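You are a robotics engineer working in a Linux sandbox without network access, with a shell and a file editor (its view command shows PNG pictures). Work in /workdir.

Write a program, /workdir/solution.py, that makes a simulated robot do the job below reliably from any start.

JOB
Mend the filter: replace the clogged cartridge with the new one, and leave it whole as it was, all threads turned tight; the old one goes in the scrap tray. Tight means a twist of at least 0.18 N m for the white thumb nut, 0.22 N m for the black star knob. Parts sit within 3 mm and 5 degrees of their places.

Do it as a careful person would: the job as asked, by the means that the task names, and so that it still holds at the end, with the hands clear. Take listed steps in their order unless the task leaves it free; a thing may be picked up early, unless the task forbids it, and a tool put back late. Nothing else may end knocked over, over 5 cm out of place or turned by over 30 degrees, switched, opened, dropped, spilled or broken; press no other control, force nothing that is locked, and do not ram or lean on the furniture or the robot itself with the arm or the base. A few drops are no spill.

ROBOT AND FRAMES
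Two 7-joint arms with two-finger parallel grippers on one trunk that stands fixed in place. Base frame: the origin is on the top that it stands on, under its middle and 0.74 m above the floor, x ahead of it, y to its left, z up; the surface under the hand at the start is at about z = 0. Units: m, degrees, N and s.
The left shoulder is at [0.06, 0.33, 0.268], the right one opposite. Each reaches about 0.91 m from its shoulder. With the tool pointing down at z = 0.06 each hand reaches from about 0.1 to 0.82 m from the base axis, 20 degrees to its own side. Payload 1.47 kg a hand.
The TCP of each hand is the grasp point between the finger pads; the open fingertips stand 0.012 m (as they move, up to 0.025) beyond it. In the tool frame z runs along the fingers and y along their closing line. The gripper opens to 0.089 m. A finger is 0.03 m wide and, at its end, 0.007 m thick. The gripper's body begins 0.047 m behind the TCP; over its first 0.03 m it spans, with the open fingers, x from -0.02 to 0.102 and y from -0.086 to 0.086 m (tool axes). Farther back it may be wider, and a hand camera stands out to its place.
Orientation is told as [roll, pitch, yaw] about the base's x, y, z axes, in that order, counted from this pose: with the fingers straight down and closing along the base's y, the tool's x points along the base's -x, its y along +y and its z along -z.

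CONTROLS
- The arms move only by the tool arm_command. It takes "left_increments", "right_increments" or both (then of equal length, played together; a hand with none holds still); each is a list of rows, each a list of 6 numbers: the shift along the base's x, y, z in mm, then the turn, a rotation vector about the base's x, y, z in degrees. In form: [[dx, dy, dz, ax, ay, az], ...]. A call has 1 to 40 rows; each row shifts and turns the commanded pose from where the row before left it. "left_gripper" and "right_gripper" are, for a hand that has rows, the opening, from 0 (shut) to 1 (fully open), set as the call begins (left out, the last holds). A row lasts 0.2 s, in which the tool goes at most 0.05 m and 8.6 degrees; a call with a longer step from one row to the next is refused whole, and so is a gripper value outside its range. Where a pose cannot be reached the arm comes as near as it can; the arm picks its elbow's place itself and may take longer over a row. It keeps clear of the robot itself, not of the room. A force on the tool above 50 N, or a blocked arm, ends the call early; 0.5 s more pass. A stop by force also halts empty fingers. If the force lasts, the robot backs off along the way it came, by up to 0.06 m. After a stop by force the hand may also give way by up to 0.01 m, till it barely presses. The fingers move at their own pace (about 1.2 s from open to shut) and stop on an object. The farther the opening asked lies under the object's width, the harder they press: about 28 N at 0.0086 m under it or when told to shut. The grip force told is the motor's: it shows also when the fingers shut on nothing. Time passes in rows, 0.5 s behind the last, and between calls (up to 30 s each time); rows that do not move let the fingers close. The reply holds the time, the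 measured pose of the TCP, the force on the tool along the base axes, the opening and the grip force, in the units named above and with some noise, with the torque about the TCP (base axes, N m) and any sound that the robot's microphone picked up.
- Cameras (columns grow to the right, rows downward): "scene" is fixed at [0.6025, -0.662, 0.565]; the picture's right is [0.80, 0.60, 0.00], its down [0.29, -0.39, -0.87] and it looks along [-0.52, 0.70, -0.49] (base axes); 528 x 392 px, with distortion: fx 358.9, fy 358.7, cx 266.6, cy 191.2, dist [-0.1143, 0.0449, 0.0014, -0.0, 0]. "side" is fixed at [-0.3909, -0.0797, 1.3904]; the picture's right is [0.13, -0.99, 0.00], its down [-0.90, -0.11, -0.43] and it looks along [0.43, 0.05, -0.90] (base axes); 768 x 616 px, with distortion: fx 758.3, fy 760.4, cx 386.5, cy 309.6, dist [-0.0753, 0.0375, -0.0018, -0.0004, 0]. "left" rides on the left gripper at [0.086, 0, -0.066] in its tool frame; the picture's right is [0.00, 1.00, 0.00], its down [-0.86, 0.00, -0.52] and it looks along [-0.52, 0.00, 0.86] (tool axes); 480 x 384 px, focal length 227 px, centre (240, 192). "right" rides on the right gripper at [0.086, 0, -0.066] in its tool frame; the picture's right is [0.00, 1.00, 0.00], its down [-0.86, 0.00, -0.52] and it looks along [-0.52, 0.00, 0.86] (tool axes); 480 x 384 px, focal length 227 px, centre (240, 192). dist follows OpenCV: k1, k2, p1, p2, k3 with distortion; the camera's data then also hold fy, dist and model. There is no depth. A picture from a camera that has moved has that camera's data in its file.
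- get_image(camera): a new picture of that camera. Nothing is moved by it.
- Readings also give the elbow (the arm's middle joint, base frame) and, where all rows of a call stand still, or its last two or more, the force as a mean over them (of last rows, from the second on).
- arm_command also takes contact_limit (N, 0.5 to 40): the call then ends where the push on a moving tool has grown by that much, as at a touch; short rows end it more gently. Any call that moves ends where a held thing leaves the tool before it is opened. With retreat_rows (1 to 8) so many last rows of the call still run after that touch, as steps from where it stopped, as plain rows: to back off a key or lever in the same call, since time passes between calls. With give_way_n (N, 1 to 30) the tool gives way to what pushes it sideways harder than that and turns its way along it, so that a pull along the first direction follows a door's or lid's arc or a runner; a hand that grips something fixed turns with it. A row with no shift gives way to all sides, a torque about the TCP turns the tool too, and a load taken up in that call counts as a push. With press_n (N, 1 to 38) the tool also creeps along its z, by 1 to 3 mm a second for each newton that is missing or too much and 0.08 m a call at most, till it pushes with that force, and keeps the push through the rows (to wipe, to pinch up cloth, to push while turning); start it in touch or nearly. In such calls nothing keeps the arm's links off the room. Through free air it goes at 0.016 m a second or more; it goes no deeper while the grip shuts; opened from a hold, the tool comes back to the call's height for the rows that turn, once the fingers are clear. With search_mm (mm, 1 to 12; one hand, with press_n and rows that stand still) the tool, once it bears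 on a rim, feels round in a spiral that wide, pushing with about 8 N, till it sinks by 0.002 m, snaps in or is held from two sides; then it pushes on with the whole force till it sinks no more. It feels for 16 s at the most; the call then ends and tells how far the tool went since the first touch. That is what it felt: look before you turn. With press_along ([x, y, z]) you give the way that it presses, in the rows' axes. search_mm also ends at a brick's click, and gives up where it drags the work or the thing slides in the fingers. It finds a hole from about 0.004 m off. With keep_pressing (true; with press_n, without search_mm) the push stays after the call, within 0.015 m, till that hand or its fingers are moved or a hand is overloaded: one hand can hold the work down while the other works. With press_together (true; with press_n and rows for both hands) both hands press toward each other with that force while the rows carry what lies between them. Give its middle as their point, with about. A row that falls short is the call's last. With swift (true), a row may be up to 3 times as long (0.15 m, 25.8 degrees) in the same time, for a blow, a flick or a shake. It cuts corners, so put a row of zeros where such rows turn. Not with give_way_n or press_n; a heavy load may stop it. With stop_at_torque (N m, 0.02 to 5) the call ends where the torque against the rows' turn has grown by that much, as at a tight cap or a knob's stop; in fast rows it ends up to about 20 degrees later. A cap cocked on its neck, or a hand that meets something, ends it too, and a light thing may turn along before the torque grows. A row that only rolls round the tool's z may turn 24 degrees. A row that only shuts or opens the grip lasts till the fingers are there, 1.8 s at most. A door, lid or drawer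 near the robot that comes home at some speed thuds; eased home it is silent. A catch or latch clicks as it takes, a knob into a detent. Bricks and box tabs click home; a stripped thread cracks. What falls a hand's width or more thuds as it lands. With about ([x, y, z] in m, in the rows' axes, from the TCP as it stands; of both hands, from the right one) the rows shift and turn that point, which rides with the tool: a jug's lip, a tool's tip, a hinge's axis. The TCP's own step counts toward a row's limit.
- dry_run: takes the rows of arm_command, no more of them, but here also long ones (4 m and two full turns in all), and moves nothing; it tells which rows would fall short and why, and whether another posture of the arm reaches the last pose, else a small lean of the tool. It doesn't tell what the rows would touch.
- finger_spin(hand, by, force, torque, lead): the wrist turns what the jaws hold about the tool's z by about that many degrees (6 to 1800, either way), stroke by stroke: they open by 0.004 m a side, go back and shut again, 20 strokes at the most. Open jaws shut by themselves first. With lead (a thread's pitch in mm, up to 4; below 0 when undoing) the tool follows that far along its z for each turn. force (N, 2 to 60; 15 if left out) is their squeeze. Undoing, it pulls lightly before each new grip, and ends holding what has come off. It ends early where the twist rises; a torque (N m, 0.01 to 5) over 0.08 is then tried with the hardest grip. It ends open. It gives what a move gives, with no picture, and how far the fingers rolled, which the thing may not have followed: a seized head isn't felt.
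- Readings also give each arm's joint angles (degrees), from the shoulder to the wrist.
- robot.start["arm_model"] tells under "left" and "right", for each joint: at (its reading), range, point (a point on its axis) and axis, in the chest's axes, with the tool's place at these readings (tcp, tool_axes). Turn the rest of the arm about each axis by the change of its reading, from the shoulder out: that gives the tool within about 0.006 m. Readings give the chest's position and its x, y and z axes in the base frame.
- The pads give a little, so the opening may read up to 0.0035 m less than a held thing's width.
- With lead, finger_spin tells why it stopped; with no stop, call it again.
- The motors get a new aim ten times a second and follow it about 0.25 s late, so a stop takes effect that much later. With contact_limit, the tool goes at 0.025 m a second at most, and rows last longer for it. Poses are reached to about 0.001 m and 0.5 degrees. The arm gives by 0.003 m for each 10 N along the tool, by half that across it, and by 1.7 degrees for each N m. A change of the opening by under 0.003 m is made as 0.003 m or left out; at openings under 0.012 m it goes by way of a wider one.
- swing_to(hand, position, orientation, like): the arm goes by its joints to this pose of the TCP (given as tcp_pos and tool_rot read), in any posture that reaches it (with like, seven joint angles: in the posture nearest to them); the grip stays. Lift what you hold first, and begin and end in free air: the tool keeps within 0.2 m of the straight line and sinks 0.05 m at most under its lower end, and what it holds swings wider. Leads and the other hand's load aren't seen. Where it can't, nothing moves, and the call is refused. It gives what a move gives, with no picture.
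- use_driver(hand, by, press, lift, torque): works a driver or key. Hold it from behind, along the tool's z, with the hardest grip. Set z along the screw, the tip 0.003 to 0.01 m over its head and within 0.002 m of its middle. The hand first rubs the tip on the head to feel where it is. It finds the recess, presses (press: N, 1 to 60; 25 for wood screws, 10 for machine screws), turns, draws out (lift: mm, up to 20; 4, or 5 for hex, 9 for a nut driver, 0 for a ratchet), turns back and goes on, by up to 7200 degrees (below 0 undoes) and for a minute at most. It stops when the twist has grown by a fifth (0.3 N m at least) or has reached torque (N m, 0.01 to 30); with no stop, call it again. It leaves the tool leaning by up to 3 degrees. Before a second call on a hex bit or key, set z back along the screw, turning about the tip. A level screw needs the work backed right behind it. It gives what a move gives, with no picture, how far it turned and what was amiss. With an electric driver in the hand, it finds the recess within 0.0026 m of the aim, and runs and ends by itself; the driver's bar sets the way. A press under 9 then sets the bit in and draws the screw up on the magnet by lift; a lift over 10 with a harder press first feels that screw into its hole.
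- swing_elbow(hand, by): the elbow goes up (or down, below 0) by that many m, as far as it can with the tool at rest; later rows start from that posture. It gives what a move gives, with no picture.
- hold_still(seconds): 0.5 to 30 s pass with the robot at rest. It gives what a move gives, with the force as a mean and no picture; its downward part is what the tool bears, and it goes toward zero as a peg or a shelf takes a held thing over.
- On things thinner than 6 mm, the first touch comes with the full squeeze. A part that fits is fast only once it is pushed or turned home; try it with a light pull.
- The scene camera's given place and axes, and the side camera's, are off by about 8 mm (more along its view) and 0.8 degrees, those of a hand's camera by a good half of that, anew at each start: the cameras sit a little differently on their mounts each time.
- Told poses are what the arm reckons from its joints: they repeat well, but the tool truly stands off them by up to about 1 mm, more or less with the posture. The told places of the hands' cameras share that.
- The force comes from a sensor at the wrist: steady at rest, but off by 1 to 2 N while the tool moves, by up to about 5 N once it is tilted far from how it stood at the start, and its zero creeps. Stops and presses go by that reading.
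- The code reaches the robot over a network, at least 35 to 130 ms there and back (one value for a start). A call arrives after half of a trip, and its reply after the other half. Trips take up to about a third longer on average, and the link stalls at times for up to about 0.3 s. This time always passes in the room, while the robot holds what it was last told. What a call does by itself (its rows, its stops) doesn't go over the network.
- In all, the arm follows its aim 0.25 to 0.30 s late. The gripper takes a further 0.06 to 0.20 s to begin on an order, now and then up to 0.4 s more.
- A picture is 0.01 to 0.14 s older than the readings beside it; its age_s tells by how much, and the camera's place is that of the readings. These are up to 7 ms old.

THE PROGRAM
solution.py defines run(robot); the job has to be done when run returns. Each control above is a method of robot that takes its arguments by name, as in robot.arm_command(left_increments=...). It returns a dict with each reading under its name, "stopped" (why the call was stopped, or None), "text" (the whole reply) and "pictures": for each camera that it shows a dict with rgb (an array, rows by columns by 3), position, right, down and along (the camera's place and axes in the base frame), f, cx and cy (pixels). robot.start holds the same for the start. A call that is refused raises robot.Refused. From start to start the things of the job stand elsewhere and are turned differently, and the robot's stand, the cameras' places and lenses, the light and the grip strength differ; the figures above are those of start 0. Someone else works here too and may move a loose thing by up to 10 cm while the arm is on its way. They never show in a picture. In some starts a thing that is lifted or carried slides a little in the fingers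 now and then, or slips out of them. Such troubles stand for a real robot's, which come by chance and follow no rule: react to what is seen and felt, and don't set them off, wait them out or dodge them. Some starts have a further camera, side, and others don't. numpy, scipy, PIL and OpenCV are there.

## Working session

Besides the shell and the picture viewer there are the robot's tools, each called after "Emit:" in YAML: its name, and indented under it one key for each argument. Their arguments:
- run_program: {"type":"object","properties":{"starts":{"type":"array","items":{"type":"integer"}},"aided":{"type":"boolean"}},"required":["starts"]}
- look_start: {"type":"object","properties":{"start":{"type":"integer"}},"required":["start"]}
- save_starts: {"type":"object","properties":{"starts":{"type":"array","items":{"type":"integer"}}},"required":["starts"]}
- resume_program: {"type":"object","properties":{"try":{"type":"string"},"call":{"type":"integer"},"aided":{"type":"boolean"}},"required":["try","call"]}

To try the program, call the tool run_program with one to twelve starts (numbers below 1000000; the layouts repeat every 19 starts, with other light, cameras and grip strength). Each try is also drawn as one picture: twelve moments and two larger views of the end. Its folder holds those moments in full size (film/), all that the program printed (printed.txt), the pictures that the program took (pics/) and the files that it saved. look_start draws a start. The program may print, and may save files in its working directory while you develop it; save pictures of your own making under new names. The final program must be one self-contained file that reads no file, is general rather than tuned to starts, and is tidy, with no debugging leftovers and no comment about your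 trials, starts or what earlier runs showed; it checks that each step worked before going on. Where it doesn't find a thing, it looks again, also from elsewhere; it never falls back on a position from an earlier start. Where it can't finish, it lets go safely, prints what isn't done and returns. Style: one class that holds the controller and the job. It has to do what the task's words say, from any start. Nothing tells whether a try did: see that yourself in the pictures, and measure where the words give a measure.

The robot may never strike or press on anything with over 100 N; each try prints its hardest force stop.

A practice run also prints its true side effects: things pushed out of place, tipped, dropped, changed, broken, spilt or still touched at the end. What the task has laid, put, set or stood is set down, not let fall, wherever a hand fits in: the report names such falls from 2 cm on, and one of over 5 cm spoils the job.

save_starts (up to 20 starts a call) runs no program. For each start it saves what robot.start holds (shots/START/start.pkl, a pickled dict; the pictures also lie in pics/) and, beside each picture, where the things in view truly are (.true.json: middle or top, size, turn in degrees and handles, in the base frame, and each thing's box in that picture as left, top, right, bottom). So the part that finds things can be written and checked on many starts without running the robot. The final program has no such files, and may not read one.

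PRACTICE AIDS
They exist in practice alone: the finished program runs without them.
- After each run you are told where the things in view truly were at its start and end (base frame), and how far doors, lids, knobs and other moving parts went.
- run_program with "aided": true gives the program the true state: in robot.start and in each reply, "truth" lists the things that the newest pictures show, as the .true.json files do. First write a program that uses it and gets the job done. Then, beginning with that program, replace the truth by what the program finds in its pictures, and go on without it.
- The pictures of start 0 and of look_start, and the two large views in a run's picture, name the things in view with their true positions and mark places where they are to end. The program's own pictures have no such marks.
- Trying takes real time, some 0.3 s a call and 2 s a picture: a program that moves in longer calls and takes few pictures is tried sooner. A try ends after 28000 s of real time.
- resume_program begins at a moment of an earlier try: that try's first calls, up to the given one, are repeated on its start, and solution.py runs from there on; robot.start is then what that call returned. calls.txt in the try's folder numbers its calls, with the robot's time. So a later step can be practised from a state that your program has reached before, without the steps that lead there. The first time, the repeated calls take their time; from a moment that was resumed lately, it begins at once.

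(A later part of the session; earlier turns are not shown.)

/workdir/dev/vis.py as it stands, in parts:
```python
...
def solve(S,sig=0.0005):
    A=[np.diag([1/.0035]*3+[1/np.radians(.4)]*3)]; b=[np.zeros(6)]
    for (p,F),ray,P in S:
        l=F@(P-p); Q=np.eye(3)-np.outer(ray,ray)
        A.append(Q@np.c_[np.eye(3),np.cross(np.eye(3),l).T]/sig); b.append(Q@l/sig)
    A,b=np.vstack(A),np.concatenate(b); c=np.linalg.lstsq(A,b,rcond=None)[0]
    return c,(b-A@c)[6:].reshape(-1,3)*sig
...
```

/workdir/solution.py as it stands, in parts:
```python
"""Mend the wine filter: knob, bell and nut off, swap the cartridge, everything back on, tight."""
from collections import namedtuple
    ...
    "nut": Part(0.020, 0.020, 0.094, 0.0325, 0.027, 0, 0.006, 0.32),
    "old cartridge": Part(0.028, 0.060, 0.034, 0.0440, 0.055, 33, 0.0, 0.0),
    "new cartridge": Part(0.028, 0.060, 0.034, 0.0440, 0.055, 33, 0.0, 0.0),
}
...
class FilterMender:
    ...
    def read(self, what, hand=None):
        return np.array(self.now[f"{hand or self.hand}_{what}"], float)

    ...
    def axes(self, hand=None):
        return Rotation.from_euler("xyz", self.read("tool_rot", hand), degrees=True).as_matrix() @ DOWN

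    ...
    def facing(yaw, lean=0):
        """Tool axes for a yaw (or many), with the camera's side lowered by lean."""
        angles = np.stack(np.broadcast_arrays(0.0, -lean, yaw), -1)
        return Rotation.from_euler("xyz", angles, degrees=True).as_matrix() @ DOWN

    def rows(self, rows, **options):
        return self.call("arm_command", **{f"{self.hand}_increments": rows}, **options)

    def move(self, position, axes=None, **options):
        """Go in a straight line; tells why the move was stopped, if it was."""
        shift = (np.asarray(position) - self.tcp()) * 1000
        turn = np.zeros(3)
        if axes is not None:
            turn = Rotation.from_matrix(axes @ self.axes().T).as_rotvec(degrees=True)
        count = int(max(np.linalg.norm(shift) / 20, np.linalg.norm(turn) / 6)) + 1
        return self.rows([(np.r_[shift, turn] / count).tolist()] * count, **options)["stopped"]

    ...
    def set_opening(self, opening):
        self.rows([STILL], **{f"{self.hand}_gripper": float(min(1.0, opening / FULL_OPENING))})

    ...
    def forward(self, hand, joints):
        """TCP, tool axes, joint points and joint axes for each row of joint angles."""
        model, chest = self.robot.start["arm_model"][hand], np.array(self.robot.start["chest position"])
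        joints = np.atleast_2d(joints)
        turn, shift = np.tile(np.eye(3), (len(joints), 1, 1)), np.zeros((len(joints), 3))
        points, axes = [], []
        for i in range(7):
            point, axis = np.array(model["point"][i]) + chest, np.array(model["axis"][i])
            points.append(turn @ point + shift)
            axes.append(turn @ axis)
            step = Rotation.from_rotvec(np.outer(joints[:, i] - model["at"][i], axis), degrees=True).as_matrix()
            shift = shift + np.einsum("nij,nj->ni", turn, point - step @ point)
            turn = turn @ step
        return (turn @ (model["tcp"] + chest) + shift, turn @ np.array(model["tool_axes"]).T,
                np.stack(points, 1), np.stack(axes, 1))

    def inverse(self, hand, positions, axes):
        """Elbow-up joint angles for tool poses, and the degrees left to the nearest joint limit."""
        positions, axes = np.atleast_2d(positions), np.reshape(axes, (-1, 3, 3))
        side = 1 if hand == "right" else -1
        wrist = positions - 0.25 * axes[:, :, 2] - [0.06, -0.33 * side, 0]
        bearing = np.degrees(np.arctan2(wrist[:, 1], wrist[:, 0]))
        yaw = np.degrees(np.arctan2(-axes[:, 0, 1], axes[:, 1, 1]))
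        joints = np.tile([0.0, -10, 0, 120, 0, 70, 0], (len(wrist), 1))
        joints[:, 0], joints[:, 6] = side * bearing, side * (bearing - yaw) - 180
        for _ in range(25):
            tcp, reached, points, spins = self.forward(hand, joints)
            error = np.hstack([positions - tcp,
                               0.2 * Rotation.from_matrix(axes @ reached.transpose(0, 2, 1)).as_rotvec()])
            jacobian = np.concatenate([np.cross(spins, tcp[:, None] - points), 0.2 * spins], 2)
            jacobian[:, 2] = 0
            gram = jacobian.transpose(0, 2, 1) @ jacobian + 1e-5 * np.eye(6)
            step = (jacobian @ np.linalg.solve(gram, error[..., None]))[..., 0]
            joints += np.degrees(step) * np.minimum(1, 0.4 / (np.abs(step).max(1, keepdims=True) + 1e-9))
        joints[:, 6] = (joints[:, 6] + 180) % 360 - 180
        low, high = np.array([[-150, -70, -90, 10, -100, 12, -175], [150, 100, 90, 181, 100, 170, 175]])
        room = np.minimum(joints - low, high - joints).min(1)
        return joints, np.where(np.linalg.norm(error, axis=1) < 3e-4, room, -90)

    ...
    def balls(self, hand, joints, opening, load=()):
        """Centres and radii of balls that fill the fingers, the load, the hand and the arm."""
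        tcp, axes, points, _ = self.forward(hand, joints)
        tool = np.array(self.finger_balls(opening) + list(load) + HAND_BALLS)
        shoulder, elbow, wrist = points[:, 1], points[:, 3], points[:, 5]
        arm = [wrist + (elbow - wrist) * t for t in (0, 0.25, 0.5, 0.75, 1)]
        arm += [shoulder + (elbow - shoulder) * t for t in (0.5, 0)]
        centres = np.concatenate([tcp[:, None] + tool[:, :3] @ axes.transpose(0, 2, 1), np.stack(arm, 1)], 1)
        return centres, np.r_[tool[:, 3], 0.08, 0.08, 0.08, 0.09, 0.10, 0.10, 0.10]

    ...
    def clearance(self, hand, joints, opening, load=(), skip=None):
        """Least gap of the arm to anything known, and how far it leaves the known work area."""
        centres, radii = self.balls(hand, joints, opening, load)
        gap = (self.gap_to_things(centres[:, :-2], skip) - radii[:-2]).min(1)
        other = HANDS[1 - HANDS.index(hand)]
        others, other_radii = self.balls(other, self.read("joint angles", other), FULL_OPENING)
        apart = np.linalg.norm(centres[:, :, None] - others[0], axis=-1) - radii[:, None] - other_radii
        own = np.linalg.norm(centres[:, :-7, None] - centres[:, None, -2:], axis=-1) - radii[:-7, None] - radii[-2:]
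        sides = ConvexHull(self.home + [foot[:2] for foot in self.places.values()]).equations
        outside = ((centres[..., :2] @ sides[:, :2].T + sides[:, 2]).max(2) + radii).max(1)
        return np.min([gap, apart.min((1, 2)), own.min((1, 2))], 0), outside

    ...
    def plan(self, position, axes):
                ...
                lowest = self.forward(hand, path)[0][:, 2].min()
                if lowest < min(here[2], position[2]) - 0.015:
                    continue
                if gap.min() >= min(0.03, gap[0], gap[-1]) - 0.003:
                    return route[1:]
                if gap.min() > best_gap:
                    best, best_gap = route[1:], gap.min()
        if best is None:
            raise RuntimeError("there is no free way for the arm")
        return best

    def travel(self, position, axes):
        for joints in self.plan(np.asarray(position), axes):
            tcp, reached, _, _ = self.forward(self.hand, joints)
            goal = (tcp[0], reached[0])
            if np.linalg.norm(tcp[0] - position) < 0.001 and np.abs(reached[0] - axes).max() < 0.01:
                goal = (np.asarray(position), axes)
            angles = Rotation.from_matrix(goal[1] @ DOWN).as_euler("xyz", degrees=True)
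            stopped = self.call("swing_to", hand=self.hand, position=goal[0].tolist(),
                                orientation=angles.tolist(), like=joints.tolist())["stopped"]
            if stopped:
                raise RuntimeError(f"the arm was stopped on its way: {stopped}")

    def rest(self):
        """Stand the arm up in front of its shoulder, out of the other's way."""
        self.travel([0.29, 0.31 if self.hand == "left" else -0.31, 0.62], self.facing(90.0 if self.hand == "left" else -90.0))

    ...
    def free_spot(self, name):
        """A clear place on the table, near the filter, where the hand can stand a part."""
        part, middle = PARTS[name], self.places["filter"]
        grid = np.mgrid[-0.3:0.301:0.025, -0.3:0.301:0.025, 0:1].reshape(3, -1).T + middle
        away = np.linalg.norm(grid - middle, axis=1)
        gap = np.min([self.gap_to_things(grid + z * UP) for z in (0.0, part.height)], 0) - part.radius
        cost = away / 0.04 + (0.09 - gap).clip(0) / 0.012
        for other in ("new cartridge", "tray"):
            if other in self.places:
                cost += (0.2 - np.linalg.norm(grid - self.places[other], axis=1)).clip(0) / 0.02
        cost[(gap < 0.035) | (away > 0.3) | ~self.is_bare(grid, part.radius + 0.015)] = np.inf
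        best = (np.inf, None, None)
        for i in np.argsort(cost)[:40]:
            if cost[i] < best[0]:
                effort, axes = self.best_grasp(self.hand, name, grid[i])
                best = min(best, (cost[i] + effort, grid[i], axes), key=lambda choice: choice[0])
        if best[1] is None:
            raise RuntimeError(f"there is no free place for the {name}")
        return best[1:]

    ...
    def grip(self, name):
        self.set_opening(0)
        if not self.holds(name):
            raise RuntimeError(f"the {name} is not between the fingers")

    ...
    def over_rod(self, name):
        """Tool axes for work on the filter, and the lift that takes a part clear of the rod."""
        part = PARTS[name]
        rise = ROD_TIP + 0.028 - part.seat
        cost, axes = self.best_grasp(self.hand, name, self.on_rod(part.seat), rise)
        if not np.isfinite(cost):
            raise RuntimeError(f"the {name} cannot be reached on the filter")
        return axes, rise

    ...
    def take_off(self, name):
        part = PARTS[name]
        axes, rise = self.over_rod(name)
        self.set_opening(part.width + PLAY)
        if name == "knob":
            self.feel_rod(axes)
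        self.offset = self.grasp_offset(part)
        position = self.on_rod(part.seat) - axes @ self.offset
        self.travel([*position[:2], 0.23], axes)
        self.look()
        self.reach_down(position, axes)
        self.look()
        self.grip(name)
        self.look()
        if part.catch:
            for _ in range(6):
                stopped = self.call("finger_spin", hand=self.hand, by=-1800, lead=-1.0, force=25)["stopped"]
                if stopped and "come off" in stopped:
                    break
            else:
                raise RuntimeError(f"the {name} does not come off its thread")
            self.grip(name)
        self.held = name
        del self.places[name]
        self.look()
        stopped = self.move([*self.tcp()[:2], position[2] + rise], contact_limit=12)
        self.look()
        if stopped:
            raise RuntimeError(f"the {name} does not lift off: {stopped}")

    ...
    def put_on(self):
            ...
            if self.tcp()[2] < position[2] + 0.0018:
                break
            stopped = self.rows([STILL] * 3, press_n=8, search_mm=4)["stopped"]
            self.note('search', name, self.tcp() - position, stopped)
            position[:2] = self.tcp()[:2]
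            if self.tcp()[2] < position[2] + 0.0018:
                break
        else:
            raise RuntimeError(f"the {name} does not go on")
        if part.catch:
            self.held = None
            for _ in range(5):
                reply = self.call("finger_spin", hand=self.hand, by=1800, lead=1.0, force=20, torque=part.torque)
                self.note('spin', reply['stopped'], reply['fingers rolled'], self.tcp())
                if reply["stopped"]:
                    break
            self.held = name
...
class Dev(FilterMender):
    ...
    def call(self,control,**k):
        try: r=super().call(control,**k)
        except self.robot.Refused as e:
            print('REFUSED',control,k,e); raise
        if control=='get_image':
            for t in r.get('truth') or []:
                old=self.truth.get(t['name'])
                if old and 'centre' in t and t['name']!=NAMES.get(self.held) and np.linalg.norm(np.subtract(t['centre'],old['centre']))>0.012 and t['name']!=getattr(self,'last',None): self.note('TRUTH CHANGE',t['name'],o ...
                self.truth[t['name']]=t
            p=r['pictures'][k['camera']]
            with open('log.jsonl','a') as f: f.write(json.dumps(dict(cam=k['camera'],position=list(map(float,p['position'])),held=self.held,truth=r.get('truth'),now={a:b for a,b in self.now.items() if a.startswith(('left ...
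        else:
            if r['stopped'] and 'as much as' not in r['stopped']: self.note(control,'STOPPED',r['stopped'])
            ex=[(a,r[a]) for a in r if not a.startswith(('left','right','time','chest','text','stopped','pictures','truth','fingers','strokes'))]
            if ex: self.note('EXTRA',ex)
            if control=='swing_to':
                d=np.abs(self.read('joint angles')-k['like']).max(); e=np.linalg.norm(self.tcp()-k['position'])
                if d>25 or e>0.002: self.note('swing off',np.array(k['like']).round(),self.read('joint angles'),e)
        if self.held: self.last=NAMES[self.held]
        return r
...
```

```bash
cd /workdir && cp dev/core.py dev/core_old.py && cp dev/aid.py dev/aid_old.py && cat > dev/core.py <<'E'
"""Mend the wine filter: knob, bell and nut off, swap the cartridge, everything back on, tight."""
from collections import namedtuple

import cv2
import numpy as np
from scipy.spatial import ConvexHull
from scipy.spatial.transform import Rotation

HANDS = ("left", "right")
DOWN = np.diag([-1.0, 1.0, -1.0])  # the tool's axes at roll = pitch = yaw = 0
UP = np.array([0.0, 0.0, 1.0])
STILL = [0.0] * 6
CAMERA, CAMERA_AXIS = np.array([0.086, 0, -0.066]), np.array([-0.52, 0, 0.855])  # tool frame
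FULL_OPENING = 0.0888
PLAY = 0.026  # how much wider than a part the fingers open
ROD_TIP = 0.160
TRAY_FLOOR = 0.004
LEAFLET = (0.42, 0.15, 0.265)  # width, depth and height of its sloping board
ATTEMPTS = 9
GOOD_FIT = 0.3

# seat: height of the foot on the filter; grip, width: height and width of the grasp on an upright
# part; lean: of the tool, so that the palm clears the rod; catch: how far over its seat a part meets
# its thread; handle, span: height and width of the grasp on a fallen part; tilts: how it can rest.
Part = namedtuple("Part", "radius height seat grip width lean catch torque handle span tilts")
CARTRIDGE = Part(0.028, 0.060, 0.034, 0.044, 0.055, 33, 0.0, 0.0, 0.030, 0.055, (0, 90))
PARTS = {
    "knob": Part(0.019, 0.028, 0.147, 0.033, 0.037, 0, 0.006, 0.40, 0.021, 0.037, (0, 60, 90, 180)),
    "bell": Part(0.043, 0.113, 0.034, 0.120, 0.032, 0, 0.0, 0.0, 0.110, 0.032, (0, 90)),
    "nut": Part(0.020, 0.020, 0.094, 0.0325, 0.027, 0, 0.006, 0.32, 0.008, 0.039, (0, 110, 180)),
    "old cartridge": CARTRIDGE,
    "new cartridge": CARTRIDGE,
}

WOOD, GREY, WHITE, BLACK, BLUE, PINK, YELLOW, GLASS, ANY = range(9)
# Cylinders (bottom, top, radius, colour) that make up each thing; flat ones are holes.
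SHAPES = {
    "filter": [(0.004, 0.0415, 0.05, BLUE), (0.0415, 0.0415, 0.045, BLUE)],
    "knob": [(0, 0.02, 0.011, BLACK), (0.015, 0.027, 0.0177, BLACK)],
    "bell": [(0, 0.008, 0.043, GLASS), (0.006, 0.085, 0.042, GLASS), (0.093, 0.113, 0.016, BLUE),
             (0.113, 0.113, 0.003, ANY)],
    "nut": [(0, 0.004, 0.02, WHITE), (0.002, 0.02, 0.014, WHITE), (0, 0, 0.005, ANY), (0.02, 0.02, 0.005, ANY)],
    **{name: [(0, 0.005, 0.028, caps), (0.003, 0.057, 0.027, pleats), (0.055, 0.06, 0.028, caps),
              (0, 0, 0.0142, ANY), (0.06, 0.06, 0.0142, ANY)]
       for name, caps, pleats in (("old cartridge", PINK, ANY), ("new cartridge", WHITE, GREY))},
}
# Level rings (radius, height, colour) by which a thing is first spotted: one list for each way it rests.
MARKS = {
    "filter": [[(0.047, 0.03, BLUE), (0.011, 0.135, BLUE), (0.011, 0.168, BLACK)]],
    "tray": [[(0.025, 0.01, YELLOW), (0.055, 0.015, YELLOW), (0.1, 0.015, WOOD)]],
    "knob": [[(0.004, 0.016, BLACK), (0.011, 0.016, BLACK), (0.035, 0.016, WOOD)]],
    "bell": [[(0.004, z, BLUE), (0.011, z, BLUE)] for z in (0.103, 0.043)],
    "nut": [[(0.009, 0.012, WHITE), (0.013, 0.01, WHITE), (0.034, 0.012, WOOD)]],
    "old cartridge": [[(0.01, 0.03, PINK), (0.021, 0.04, PINK)]],
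    "new cartridge": [[(0.018, 0.03, GREY), (0.02, 0.05, WHITE), (0.05, 0.05, WOOD), (0.06, 0.01, WOOD)]],
}

# Balls (x, y, z, radius) that fill the hand behind its fingers, in the tool frame.
HAND_BALLS = [(0, 0, -0.075, 0.03), (0, 0.025, -0.1, 0.035), (0, -0.025, -0.1, 0.035),
              (0.084, 0, -0.068, 0.024), (0.06, 0, -0.11, 0.022), (0, 0, -0.14, 0.048),
              (0, 0, -0.18, 0.05), (0, 0, -0.225, 0.055), (0, 0, -0.27, 0.055)]
# Capsules (end, end, radius) of the robot's stand.
STAND = [((0, 0, 0), (0, 0, 0.02), 0.055), ((-0.09, 0, 0.072), (0.05, 0, 0.072), 0.032),
         ((-0.01, 0, 0.09), (-0.07, 0, 0.33), 0.03), ((-0.07, 0, 0.33), (-0.15, 0, 0.78), 0.08),
         ((0.06, 0.33, 0), (0.06, 0.33, 0.25), 0.055), ((0.06, -0.33, 0), (0.06, -0.33, 0.25), 0.055)]
# Upright cylinders (radius, height) around the things that the arm does not move.
BOUNDS = {"filter": [(0.085, 0.008), (0.075, 0.028), (0.05, 0.042), (0.006, ROD_TIP)], "tray": [(0.088, 0.03)]}
# Points of the table to look at when something is missing.
SWEEP = [(0.25, 0.15, 0), (0.25, -0.15, 0), (0.45, 0.3, 0), (0.3, -0.45, 0), (0.05, 0.1, 0), (0.5, 0, 0)]


class FilterMender:
    def __init__(self, robot):
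        self.robot = robot
        self.now = dict(robot.start)
        self.hand = "left"
        self.home = [self.tcp(hand)[:2] for hand in HANDS] + [np.array([0.06, y]) for y in (0.33, -0.33)]
        self.places = {}  # foot of each thing whose place is known
        self.spines = {name: UP for name in PARTS}  # axis of each part, from its foot to its top
        self.last_seen = {}
        self.leaflet = None  # x, y, yaw
        self.overview = []  # pictures of the whole table
        self.evidence = {hand: [] for hand in HANDS}  # equations for calibrate()
        self.mount_error = {hand: np.zeros(6) for hand in HANDS}
        self.held = None
        self.offset = self.spine = None  # foot and axis of the held part in the tool frame
        self.lean = 0  # of the tool, when the held part is set down
        self.tight = set()
        self.setbacks = 0
        self.dice = np.random.default_rng(0)

    # ---------------------------------------------------------------- readings and plain moves

    def call(self, control, **arguments):
        try:
            reply = getattr(self.robot, control)(**arguments)
        except self.robot.Refused as refusal:
            raise RuntimeError(f"{control} was refused: {refusal}") from refusal
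        self.now.update(reply)
        if self.held and self.read("opening") < PARTS[self.held].width - 0.012:
            name, self.held = self.held, None
            self.last_seen[name] = self.tcp() * [1, 1, 0]
            raise RuntimeError(f"the {name} slipped out of the fingers")
        return reply

    def read(self, what, hand=None):
        return np.array(self.now[f"{hand or self.hand}_{what}"], float)

    def tcp(self, hand=None):
        return self.read("tcp_pos", hand)

    def axes(self, hand=None):
        return Rotation.from_euler("xyz", self.read("tool_rot", hand), degrees=True).as_matrix() @ DOWN

    @staticmethod
    def facing(yaw, lean=0):
        """Tool axes for a yaw (or many), with the camera's side lowered by lean."""
        angles = np.stack(np.broadcast_arrays(0.0, -lean, yaw), -1)
        return Rotation.from_euler("xyz", angles, degrees=True).as_matrix() @ DOWN

    @staticmethod
    def fingertip(opening):
        return 0.025 - 0.013 * (opening / FULL_OPENING) ** 3

    def rows(self, rows, **options):
        return self.call("arm_command", **{f"{self.hand}_increments": rows}, **options)["stopped"]

    def follow(self, positions, axes, **options):
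        """Go through tool poses at a gentle, even pace; tells why the move was stopped, if it was."""
        positions, axes = np.vstack([self.tcp(), positions]), np.concatenate([[self.axes()], axes])
        turns = Rotation.from_matrix(axes[1:] @ axes[:-1].transpose(0, 2, 1)).as_rotvec(degrees=True)
        rows = []
        for step in np.hstack([np.diff(positions, axis=0) * 1000, turns]):
            count = int(max(np.linalg.norm(step[:3]) / 20, np.linalg.norm(step[3:]) / 7)) + 1
            rows += [(step / count).tolist()] * count
        for first in range(0, len(rows), 40):
            stopped = self.rows(rows[first:first + 40], **options)
            if stopped:
                return stopped
        return None

    def move(self, position, axes=None, **options):
        return self.follow([position], [self.axes() if axes is None else axes], **options)

    def settle(self, position, axes):
        for _ in range(3):
            if np.linalg.norm(self.tcp() - position) > 0.0004:
                self.move(position, axes)

    def set_opening(self, opening):
        self.rows([STILL], **{f"{self.hand}_gripper": float(min(1.0, opening / FULL_OPENING))})

    # ---------------------------------------------------------------- kinematics and clearance

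    def forward(self, hand, joints):
        """TCP, tool axes, joint points and joint axes for each row of joint angles."""
        model, chest = self.robot.start["arm_model"][hand], np.array(self.robot.start["chest position"])
        joints = np.atleast_2d(joints)
        turn, shift = np.tile(np.eye(3), (len(joints), 1, 1)), np.zeros((len(joints), 3))
        points, axes = [], []
        for i in range(7):
            point, axis = np.array(model["point"][i]) + chest, np.array(model["axis"][i])
            points.append(turn @ point + shift)
            axes.append(turn @ axis)
            step = Rotation.from_rotvec(np.outer(joints[:, i] - model["at"][i], axis), degrees=True).as_matrix()
            shift = shift + np.einsum("nij,nj->ni", turn, point - step @ point)
            turn = turn @ step
        return (turn @ (model["tcp"] + chest) + shift, turn @ np.array(model["tool_axes"]).T,
                np.stack(points, 1), np.stack(axes, 1))

    def inverse(self, hand, positions, axes):
        """Elbow-up joint angles for tool poses, and the degrees left to the nearest joint limit."""
        positions, axes = np.atleast_2d(positions), np.reshape(axes, (-1, 3, 3))
        side = 1 if hand == "right" else -1
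        wrist = positions - 0.25 * axes[:, :, 2] - [0.06, -0.33 * side, 0]
        bearing = np.degrees(np.arctan2(wrist[:, 1], wrist[:, 0]))
        yaw = np.degrees(np.arctan2(-axes[:, 0, 1], axes[:, 1, 1]))
        joints = np.tile([0.0, -10, 0, 120, 0, 70, 0], (len(wrist), 1))
        joints[:, 0], joints[:, 6] = side * bearing, side * (bearing - yaw) - 180
        for _ in range(25):
            tcp, reached, points, spins = self.forward(hand, joints)
            error = np.hstack([positions - tcp,
                               0.2 * Rotation.from_matrix(axes @ reached.transpose(0, 2, 1)).as_rotvec()])
            jacobian = np.concatenate([np.cross(spins, tcp[:, None] - points), 0.2 * spins], 2)
            jacobian[:, 2] = 0
            gram = jacobian.transpose(0, 2, 1) @ jacobian + 1e-5 * np.eye(6)
            step = (jacobian @ np.linalg.solve(gram, error[..., None]))[..., 0]
            joints += np.degrees(step) * np.minimum(1, 0.4 / (np.abs(step).max(1, keepdims=True) + 1e-9))
        joints[:, 6] = (joints[:, 6] + 180) % 360 - 180
        low, high = np.array([[-150, -70, -90, 10, -100, 12, -175], [150, 100, 90, 181, 100, 170, 175]])
        room = np.minimum(joints - low, high - joints).min(1)
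        return joints, np.where(np.linalg.norm(error, axis=1) < 3e-4, room, -90)

    def balls(self, hand, joints, opening, load=()):
        """Centres and radii of balls that fill the fingers, the load, the hand and the arm."""
        tcp, axes, points, _ = self.forward(hand, joints)
        fingers = [(0, side * (opening / 2 + out), z, radius) for side in (-1, 1)
                   for out, z, radius in ((0.002, 0.004, 0.014), (0.008, -0.026, 0.018), (0.018, -0.06, 0.024))]
        tool = np.array(fingers + list(load) + HAND_BALLS)
        shoulder, elbow, wrist = points[:, 1], points[:, 3], points[:, 5]
        arm = [wrist + (elbow - wrist) * t for t in (0, 0.25, 0.5, 0.75, 1)]
        arm += [shoulder + (elbow - shoulder) * t for t in (0.5, 0)]
        centres = np.concatenate([tcp[:, None] + tool[:, :3] @ axes.transpose(0, 2, 1), np.stack(arm, 1)], 1)
        return centres, np.r_[tool[:, 3], 0.08, 0.08, 0.08, 0.09, 0.10, 0.10, 0.10]

    def gap_to_things(self, points, skip=None):
        """Distance of points from the stand and from all on the table, but for what stands at skip."""
        gap = np.full(points.shape[:-1], 1.0)
        for a, b, radius in STAND:
            line = np.subtract(b, a)
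            along = np.clip((points - a) @ line / (line @ line), 0, 1)
            gap = np.minimum(gap, np.linalg.norm(points - a - along[..., None] * line, axis=-1) - radius)
        for name, foot in self.places.items():
            if skip is None or np.linalg.norm(foot[:2] - skip[:2]) > 0.015:
                spine = self.spines.get(name, UP)
                along = (points - foot) @ spine
                out = np.linalg.norm(points - foot - along[..., None] * spine, axis=-1)
                for radius, height in BOUNDS.get(name) or [PARTS[name][:2]]:
                    beyond = np.maximum(along - height, -along)
                    gap = np.minimum(gap, np.hypot((out - radius).clip(0), beyond.clip(0)))
        if self.leaflet is not None:
            width, depth, height = LEAFLET
            turn = Rotation.from_euler("z", self.leaflet[2], degrees=True).as_matrix()
            x, y, z = np.moveaxis((points - [*self.leaflet[:2], 0]) @ turn, -1, 0)
            face = (z * depth - (y + depth / 2) * height) / np.hypot(depth, height)
            profile = np.max([face, z - height, np.abs(y - 0.022) - depth / 2 - 0.022], 0)
            gap = np.minimum(gap, np.hypot(profile.clip(0), (np.abs(x) - width / 2).clip(0)))
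        return gap

    def clearance(self, hand, joints, opening, load=(), skip=None):
        """Least gap of the arm to anything known, and how far it leaves the known work area."""
        centres, radii = self.balls(hand, joints, opening, load)
        things = self.gap_to_things(centres[:, :-2], skip) - radii[:-2]
        table = (centres[..., 2] - radii)[:, 6 + len(load):]
        other = HANDS[1 - HANDS.index(hand)]
        others, other_radii = self.balls(other, self.read("joint angles", other), FULL_OPENING)
        apart = np.linalg.norm(centres[:, :, None] - others[0], axis=-1) - radii[:, None] - other_radii - 0.025
        own = np.linalg.norm(centres[:, :-7, None] - centres[:, None, -2:], axis=-1) - radii[:-7, None] - radii[-2:]
        sides = ConvexHull(self.home + [foot[:2] for foot in self.places.values()]).equations
        outside = ((centres[..., :2] @ sides[:, :2].T + sides[:, 2]).max(2) + radii).max(1)
        return np.min([things.min(1), table.min(1), apart.min((1, 2)), own.min((1, 2))], 0), outside

    def load(self):
        if not self.held:
            return []
        part = PARTS[self.held]
        return [(*(self.offset + self.spine * part.height * share), part.radius * 1.15) for share in (0.2, 0.6)]

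    # ---------------------------------------------------------------- planning

    def rate(self, hand, positions, axes, opening, rise=0.0, skip=None):
        """Cost of tool poses and of a lift from them: infinite where out of reach or blocked.

        After setbacks the costs are blurred, so that the next attempt goes another way.
        """
        lifts = np.linspace(0, rise, 3 if rise else 1)
        joints, room = self.inverse(hand, (positions + lifts[:, None, None] * UP).reshape(-1, 3),
                                    np.tile(axes, (len(lifts), 1, 1)))
        gap, outside = self.clearance(hand, joints, opening, skip=skip)
        cost = ((0.05 - gap).clip(0) / 0.01 + (20 - room).clip(0) / 8 + (outside - 0.16).clip(0) / 0.025
                + np.abs(joints[:, [4, 6]]) @ [1 / 100, 1 / 150])
        cost = np.where((room > 2) & (gap > 0.003), cost, np.inf).reshape(len(lifts), -1).max(0)
        return cost + self.dice.random(len(cost)) * max(0, self.setbacks - 1)

    def best_yaw(self, hand, name, foot, offset=None, lean=None, rise=0.08):
        """Cost and tool axes of the best way to hold a part with its foot at a place."""
        part = PARTS[name]
        axes = self.facing(np.arange(-180.0, 180, 10), part.lean if lean is None else lean)
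        positions = foot - axes @ (self.usual_offset(part) if offset is None else offset)
        cost = self.rate(hand, positions, axes, part.span + PLAY, rise, foot)
        return cost.min(), axes[cost.argmin()]

    @staticmethod
    def usual_offset(part):
        lean = np.radians(part.lean)
        return np.array([part.grip * np.sin(lean), 0, part.grip * np.cos(lean) + 0.008 * (part.lean > 0)])

    def best_grasp(self, hand, name):
        """Cost, TCP and tool axes to grasp a part as it rests, and the lean at which to set it down."""
        part, foot, spine = PARTS[name], self.places[name], self.spines[name]
        if self.is_upright(name):
            cost, axes = self.best_yaw(hand, name, foot, rise=self.rise(name))
            return cost, foot - axes @ self.usual_offset(part), axes, part.lean
        tilt, bearing = np.degrees([np.arccos(spine[2]), np.arctan2(spine[1], spine[0])])
        turns = np.arange(0, 360, 20) if tilt > 150 else [0, 180]
        turn, lean = (values.ravel() for values in np.meshgrid(turns, np.arange(-70.0, 46, 5)))
        axes = self.facing(bearing + turn, lean)
        wanted = lean + (-90 if tilt > 150 else np.where(turn, -tilt, tilt))
        final = wanted.clip(*((-80, 60) if part.handle > 0.1 else (-70, 30)))
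        miss = np.abs(final - wanted)
        final = np.where(miss > 25, lean, final)
        tip = self.fingertip(part.span)
        positions = foot + spine * part.handle - axes[:, :, 2] * (tip - 0.009)
        lowest = positions[:, 2] + tip * axes[:, 2, 2] - 0.015 * np.abs(axes[:, 2, 0])
        raised = (0.003 - lowest).clip(0)
        positions[:, 2] += raised
        cost = self.rate(hand, positions, axes, part.span + PLAY, 0.08, foot)
        cost += np.where(miss > 25, 12 + np.abs(lean) / 20, miss / 4) + raised / 0.002
        if tilt < 150:
            cost[axes[:, :, 2] @ spine > (0.1 if part.handle > 0.1 else 0.5)] = np.inf
        best = cost.argmin()
        return cost[best], positions[best], axes[best], final[best]

    def plan(self, position, axes):
        """Joint postures that lead to a pose: directly, or over a height, or by way of the middle."""
        hand, begin = self.hand, self.read("joint angles")
        here, opening = self.tcp(), float(self.read("opening"))
        best, best_gap = None, -0.005
        for detour in (False, True):
            for height in (0.0, 0.1, 0.16, 0.22, 0.28, 0.34, 0.42, 0.5):
                stops = [([*p[:2], height], a) for p, a in ((here, self.axes()), (position, axes))
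                         if p[2] < height - 0.01]
                if detour:
                    stops.insert(int(here[2] < height - 0.01), ([0.3, 0.0, max(height, 0.3)], self.facing(180.0)))
                stops.append((position, axes))
                joints, room = self.inverse(hand, [p for p, _ in stops], [a for _, a in stops])
                if room.min() < 0:
                    continue
                route = [begin]
                for goal in joints:
                    hops = int(np.max(np.abs(goal - route[-1]) / [50, 40, 60, 50, 60, 60, 120])) + 1
                    route += list(np.linspace(route[-1], goal, hops + 1)[1:])
                path = np.concatenate([np.linspace(a, b, 14) for a, b in zip(route, route[1:])])
                gap, _ = self.clearance(hand, path, opening, self.load())
                if self.forward(hand, path)[0][:, 2].min() < min(here[2], position[2]) - 0.015:
                    continue
                if gap.min() >= min(0.03, gap[0], gap[-1]) - 0.003:
                    return route
                if gap.min() > best_gap:
                    best, best_gap = route, gap.min()
        if best is None:
            raise RuntimeError("there is no free way for the arm")
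        return best

    def travel(self, position, axes):
        """Swing the empty hand to a pose; with a part in the fingers, go the same way slowly."""
        route = self.plan(np.asarray(position), axes)
        if self.held:
            route = np.concatenate([np.linspace(a, b, int(np.abs(b - a).max() / 6) + 2)[1:]
                                    for a, b in zip(route, route[1:])])
        else:
            route = route[1:]
        positions, turns = self.forward(self.hand, route)[:2]
        positions[-1], turns[-1] = position, axes
        if self.held:
            stopped = self.follow(positions, turns) or self.move(position, axes)
        else:
            for joints, tcp, turn in zip(route, positions, turns):
                angles = Rotation.from_matrix(turn @ DOWN).as_euler("xyz", degrees=True)
                stopped = self.call("swing_to", hand=self.hand, position=tcp.tolist(),
                                    orientation=angles.tolist(), like=joints.tolist())["stopped"]
                if stopped:
                    break
        if stopped or np.linalg.norm(self.tcp() - position) > 0.01:
            raise RuntimeError(f"the arm did not get there: {stopped}")

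    def rest(self):
        """Stand the arm up in front of its shoulder, out of the other's way."""
        side = 1.0 if self.hand == "left" else -1.0
        self.travel([0.29, 0.31 * side, 0.62], self.facing(90 * side))

    def use(self, hand):
        if hand != self.hand:
            self.rest()
            self.hand = hand
            self.calibrate()

    @staticmethod
    def resting_height(name, spine):
        """Height of a part's foot when it rests on the table with its axis along spine."""
        return -min(z * spine[2] - radius * np.hypot(*spine[:2]) for *ends, radius, _ in SHAPES[name] for z in ends)

    def free_spot(self):
        """Foot and tool axes to set the held part down on bare table near the filter."""
        name, middle = self.held, self.places["filter"]
        part, spine = PARTS[name], self.facing(0.0, self.lean) @ self.spine
        size = part.radius if spine[2] > 0.9 else np.hypot(part.radius, part.height)
        grid = np.mgrid[-0.3:0.301:0.025, -0.3:0.301:0.025, 0:1].reshape(3, -1).T + middle
        away = np.linalg.norm(grid - middle, axis=1)
        gap = np.min([self.gap_to_things(grid + z * UP) for z in (0.0, part.height)], 0) - size
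        cost = away / 0.04 + (0.09 - gap).clip(0) / 0.012 + self.dice.random(len(grid)) * max(0, self.setbacks - 1)
        for other in ("new cartridge", "tray"):
            if other in self.places:
                cost += (0.2 - np.linalg.norm(grid - self.places[other], axis=1)).clip(0) / 0.02
        rings = grid[:, None] + np.vstack([self.ring(size / 2), self.ring(size + 0.015, 12)])
        bare = np.max([self.share([view], rings, WOOD) for view in self.overview], 0) > 0.7
        cost[(gap < 0.035) | (away > 0.3) | ~bare] = np.inf
        best = (np.inf, None, None)
        for i in np.argsort(cost)[:60]:
            if cost[i] < best[0]:
                foot = grid[i] + self.resting_height(name, spine) * UP
                effort, axes = self.best_yaw(self.hand, name, foot, self.offset, self.lean, 0.14)
                best = min(best, (cost[i] + effort, foot, axes), key=lambda choice: choice[0])
        if best[1] is None:
            raise RuntimeError(f"there is no free place for the {name}")
        return best[1:]

    # ---------------------------------------------------------------- pictures

    @staticmethod
    def ramp(values, zero, one):
        return np.clip((values - zero) / (one - zero), 0, 1)

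    def look(self, camera=None):
        camera = camera or self.hand
        return self.develop(self.call("get_image", camera=camera)["pictures"][camera], camera)

    def look_from_afar(self):
        return [self.look(camera) for camera in self.robot.start["pictures"] if camera not in HANDS]

    def develop(self, picture, camera):
        """Add maps of colours, judged against the table's wood, and of what the fingers leave in sight."""
        mix = np.array([[1, 0, -1], [-0.5, 1, -0.5], [0.3, 0.5, 0.2]], np.float32)
        rgb = cv2.GaussianBlur(picture["rgb"].astype(np.float32), (0, 0), 0.7) + 4
        tones = np.log(rgb) @ mix.T
        lit = tones[::3, ::3].reshape(-1, 3)
        wood = np.array([0.47, 0.08, 0])
        for spread in (0.13, 0.1, 0.07, 0.07):
            weight = np.exp(-(((lit - wood) * [1, 3, 0] / spread) ** 2).sum(1)) * (abs(lit[:, 2] - 4.5) < 0.9) + 1e-9
            wood = weight @ lit / weight.sum()
        warm, green, bright = np.moveaxis(tones - wood.astype(np.float32), -1, 0)
        ramp = self.ramp
        grey = ramp(warm, -0.06, -0.18) * ramp(warm, -0.75, -0.55) * ramp(abs(green + 0.04), 0.18, 0.1)
        colours = {
            WOOD: ramp(abs(warm), 0.19, 0.11) * ramp(abs(green), 0.07, 0.04) * ramp(bright, -1.6, -1.1),
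            GREY: grey,
            WHITE: grey * ramp(bright, -1.4, -0.7),
            BLACK: np.maximum(grey * ramp(bright, 0.2, -0.4), ramp(bright, -1.2, -1.7) * ramp(warm, -0.9, -0.65)),
            BLUE: ramp(warm, -0.45, -0.7),
            PINK: ramp(green, -0.12, -0.24),
            YELLOW: ramp(warm, 0.2, 0.5) * ramp(green, 0.03, 0.15),
            GLASS: ramp(warm, -0.03, -0.12),
            ANY: np.ones_like(warm),
        }
        light = cv2.GaussianBlur(rgb[..., 1], (0, 0), 12)[..., None] + 10
        view = dict(picture, camera=camera, colours=np.dstack([colours[i] for i in range(ANY + 1)]),
                    shades=rgb @ mix.T * np.float32([1.5, 2, 1]) / light, seen=np.zeros(warm.shape, np.uint8),
                    told=(np.array(picture["position"]), np.array([picture[k] for k in ("right", "down", "along")])))
        view["seen"][1:-1, 1:-1] = 1
        if camera in HANDS:
            opening = self.read("opening", camera)
            tip = self.fingertip(opening) + 0.002
            profile = ((-0.003, tip), (0.011, tip), (0.034, -0.035), (0.04, -0.06), (-0.003, -0.05))
            for side in (-1, 1):
                finger = np.array([(x, side * (opening / 2 + out), z) for x in (-0.02, 0.02) for out, z in profile])
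                pixels = self.project(view, self.tcp(camera) + finger @ self.axes(camera).T)
                cv2.fillConvexPoly(view["seen"], cv2.convexHull(pixels.astype(np.int32)), 0)
            view["seen"][-24:] = 0
        return view

    def eye(self, view):
        """Place and axes of a picture's camera, corrected for how it sits on its mount."""
        position, frame = view["told"]
        error = self.mount_error.get(view["camera"], np.zeros(6))
        return position + error[:3] @ frame, Rotation.from_rotvec(error[3:]).as_matrix().T @ frame

    def project(self, view, points):
        position, frame = self.eye(view)
        local = (points - position) @ frame.T
        flat = local[..., :2] / local[..., 2:].clip(1e-3)
        if "dist" in view:
            square = (flat ** 2).sum(-1, keepdims=True).clip(0, 4)
            flat = flat * (1 + square * (view["dist"][0] + square * view["dist"][1]))
        return (flat * view["f"] + [view["cx"] - 0.5, view["cy"] - 0.5]).clip(-3000, 3000).astype(np.float32)

    @staticmethod
    def sample(view, pixels, colour):
        """How well pixels show a colour, and whether they are in sight."""
        height, width = view["seen"].shape
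        columns, rows = np.moveaxis(np.rint(pixels).clip(0, [width - 1, height - 1]).astype(int), -1, 0)
        return view["colours"][rows, columns, colour], view["seen"][rows, columns]

    @staticmethod
    def contrast(view, inner, outer):
        inside, outside = (cv2.remap(view["shades"], pixels, None, cv2.INTER_LINEAR) for pixels in (inner, outer))
        step = np.linalg.norm(inside - outside, axis=-1)
        return step / (step + 0.3)

    def share(self, views, points, colour):
        """How well the pictures show a colour at each group of points; little where few see it."""
        hit, total = 0, 0.3 * points.shape[-2]
        for view in views:
            fits, seen = self.sample(view, self.project(view, points), colour)
            hit, total = hit + (fits * seen).sum(-1), total + seen.sum(-1)
        return hit / total

    @staticmethod
    def ring(radius, count=8):
        angles = np.arange(count) * 2 * np.pi / count
        return radius * np.c_[np.cos(angles), np.sin(angles), 0 * angles]

    def spots(self, views, name, around, reach):
        """The likeliest points for a thing, with how well its marks show there, the best first."""
        step = max(0.004, reach / 70)
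        grid = np.mgrid[-reach:reach:step, -reach:reach:step, 0:1].reshape(3, -1).T + [*around[:2], 0]
        points, scores = [], []
        for marks in MARKS[name]:
            shares = [self.share(views, grid[:, None] + self.ring(radius) + z * UP, colour) + 0.05
                      for radius, z, colour in marks]
            points.append(grid + marks[0][1] * UP)
            taken = self.gap_to_things(points[-1], self.places.get(name)) < 0.003
            scores.append(np.prod(shares, 0) ** (1 / len(marks)) * np.where(taken, 0.6, 1))
        points, scores, found = np.vstack(points), np.concatenate(scores), []
        for _ in range(3):
            best = scores.argmax()
            near = np.linalg.norm(points - points[best], axis=1) < 0.05
            weight = (scores * near - 0.85 * scores[best]).clip(0)
            found.append((weight @ points / weight.sum(), scores[best]))
            scores = np.where(near, 1e-3, scores)
        return found

    def outline(self, shape, eye):
        """Points, outward normals, lengths and colours of the edges that a shape shows to an eye at (x, 0, z)."""
        edges = []
        for bottom, top, radius, colour in shape:
            rim = self.ring(radius, int(radius * 900) + 14)
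            pieces = [(rim + z * UP, np.cross(UP, rim) * 2 * np.pi / len(rim)) for z in {bottom, top}]
            if eye[0] > radius and top > bottom:
                count = int((top - bottom) * 250) + 1
                heights = np.outer(bottom + (np.arange(count) + 0.5) / count * (top - bottom), UP)
                for angle in np.arccos(radius / eye[0]) * np.array([-1, 1]):
                    pieces.append((heights + [radius * np.cos(angle), radius * np.sin(angle), 0],
                                   np.tile(UP * (top - bottom) / count, (count, 1))))
            points, steps = map(np.concatenate, zip(*pieces))
            rays = (eye - points) / np.linalg.norm(eye - points, axis=1, keepdims=True)
            normals = np.cross(steps, rays)
            lengths = np.linalg.norm(normals, axis=1) + 1e-9
            normals *= (np.sign(((points - UP * (bottom + top) / 2) * normals).sum(1)) / lengths)[:, None]
            x, y, z = np.moveaxis(points[:, None] + rays[:, None] * np.geomspace(0.001, 0.1, 14)[:, None], -1, 0)
            hidden = np.any([(z > low) & (z < high) & (np.hypot(x, y) < r - 1e-4) for low, high, r, kind in shape
                             if kind != GLASS or colour == GLASS], (0, 2))
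            lengths *= 0.25 if colour == GLASS else 1
            edges.append([values[~hidden] for values in (points, normals, lengths, np.full(len(points), colour))])
        return [np.concatenate(values) for values in zip(*edges)]

    def agreement(self, views, name, feet, spines, blur):
        """For poses close to the first: the length of outline that the pictures bear out, and its share."""
        hit = total = 0
        for view in views:
            sight = self.eye(view)[0] - feet
            high = (sight * spines).sum(1, keepdims=True)
            away = np.linalg.norm(sight - high * spines, axis=1, keepdims=True)
            out = (sight - high * spines) / away
            frames = np.stack([out, np.cross(spines, out), spines], 1)
            points, normals, lengths, colours = self.outline(SHAPES[name], np.array([away[0, 0], 0, high[0, 0]]))
            pixel = np.linalg.norm(sight[0] - spines[0] * SHAPES[name][-1][1]) / view["f"]
            width = max(blur, pixel)
            within, inner, outer = (self.project(view, feet[:, None] + (points + normals * step) @ frames)
                                    for step in (-width - 3 * pixel, -width, width))
            fits, seen = self.sample(view, within, colours)
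            weights = seen[0] * self.sample(view, outer[0], ANY)[1] * lengths / pixel
            hit += (self.contrast(view, inner, outer) * (0.25 + 0.75 * fits)) @ weights
            total += weights.sum()
        return hit - 0.15 * total, hit / (total + 20)

    def fit(self, views, name, foot, spine=UP, spread=(0.004, 0.004, 0), tilt=0, rounds=10):
        """Fit a thing's outline to the pictures by drawing ever closer guesses: score, quality, foot, spine."""
        reach = SHAPES[name][-1][1] - 0.01
        mean = np.r_[foot + spine * reach, spine]
        scatter = np.diag(np.r_[spread, [np.radians(tilt)] * 3] ** 2)
        for turn in range(rounds):
            guesses = self.dice.multivariate_normal(mean, scatter, 120)
            guesses[0] = mean
            spines = guesses[:, 3:] / np.linalg.norm(guesses[:, 3:], axis=1, keepdims=True)
            feet = guesses[:, :3] - spines * reach
            blur = np.clip(0.6 * max(spread) * 0.75 ** turn, 0.0015 * (name == "knob"), 0.004)  # a star is not round
            score, quality = self.agreement(views, name, feet, spines, blur)
            best = np.argsort(-score)[:12]
            steps = guesses[best] - mean
            scatter = 0.25 * scatter + 0.75 * steps.T @ steps / len(best)
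            mean = np.c_[guesses[:, :3], spines][best].mean(0)
        return score[best].mean(), quality[best].mean(), feet[best].mean(0), mean[3:] / np.linalg.norm(mean[3:])

    def leaflet_scores(self, poses, margin):
        """How well the overview shows the rim of the leaflet's board at poses (x, y, yaw)."""
        width, depth, height = LEAFLET
        across, slope = np.array([width, 0, 0]), np.array([0, depth, height])
        turns = Rotation.from_euler("z", poses[:, 2:], degrees=True).as_matrix().transpose(0, 2, 1)
        steps, ones = np.linspace(-0.8, 0.8, 6), np.ones(6)
        u, v = np.r_[steps, steps, ones, -ones], np.r_[-ones, ones, steps, steps]

        def rim(grow):
            points = np.outer(u, across) * (0.5 + grow / width) + np.outer(v, slope) * (0.5 + grow / np.hypot(*slope[1:]))
            return (poses * [1, 1, 0] + height / 2 * UP)[:, None] + points @ turns

        inside, outside, hit, total = rim(-margin), rim(margin), 1, 4
        for view in self.overview:
            inner, outer = self.project(view, inside), self.project(view, outside)
            (white, seen), (wood, seen_too) = self.sample(view, inner, WHITE), self.sample(view, outer, WOOD)
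            edge = white * np.maximum(wood, self.contrast(view, inner, outer) * (v > -1))
            hit = hit + (seen * seen_too * edge).reshape(-1, 4, 6).sum(-1)
            total = total + (seen * seen_too).reshape(-1, 4, 6).sum(-1)
        return (hit / total).prod(1) ** 0.25 * (1 - self.share(self.overview, rim(-0.04), WOOD)) ** 3

    def find_leaflet(self):
        poses = np.mgrid[-0.35:0.72:0.04, -0.56:0.57:0.04, -180:180:10].reshape(3, -1).T
        for margin in (0.035, 0.022, 0.014, 0.01, 0.008):
            scores = self.leaflet_scores(poses, margin)
            best = poses[np.argsort(-scores)[:60]]
            steps = np.mgrid[-1:2, -1:2, -1:2].reshape(3, -1).T * [0.45, 0.45, 100] * margin
            poses = (best[:, None] + steps).reshape(-1, 3)
        return best[0], scores.max()

    # ---------------------------------------------------------------- finding things

    def best_view(self, hand, point, distance, lean, earlier=()):
        """Cost, TCP and tool axes for a clear look at a point, from another side than earlier pictures."""
        axes = self.facing(np.arange(-180.0, 180, 15), lean)
        positions = point - axes @ (CAMERA + distance * CAMERA_AXIS)
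        cost = self.rate(hand, positions, axes, FULL_OPENING)
        sight = point - np.linspace(0.04, distance, 12)[:, None, None] * (axes @ CAMERA_AXIS)
        cost += (0.03 - self.gap_to_things(sight, np.asarray(point)).min(0)).clip(0) / 0.004
        for view in earlier:
            cost += 8 * (axes[:, :, 1] @ view["told"][1][0]).clip(0) ** 2
        best = cost.argmin()
        return cost[best], positions[best], axes[best]

    def look_at(self, point, distance, leans):
        """Pictures of a point from as many sides as there are leans, as far as the hand gets there."""
        views = []
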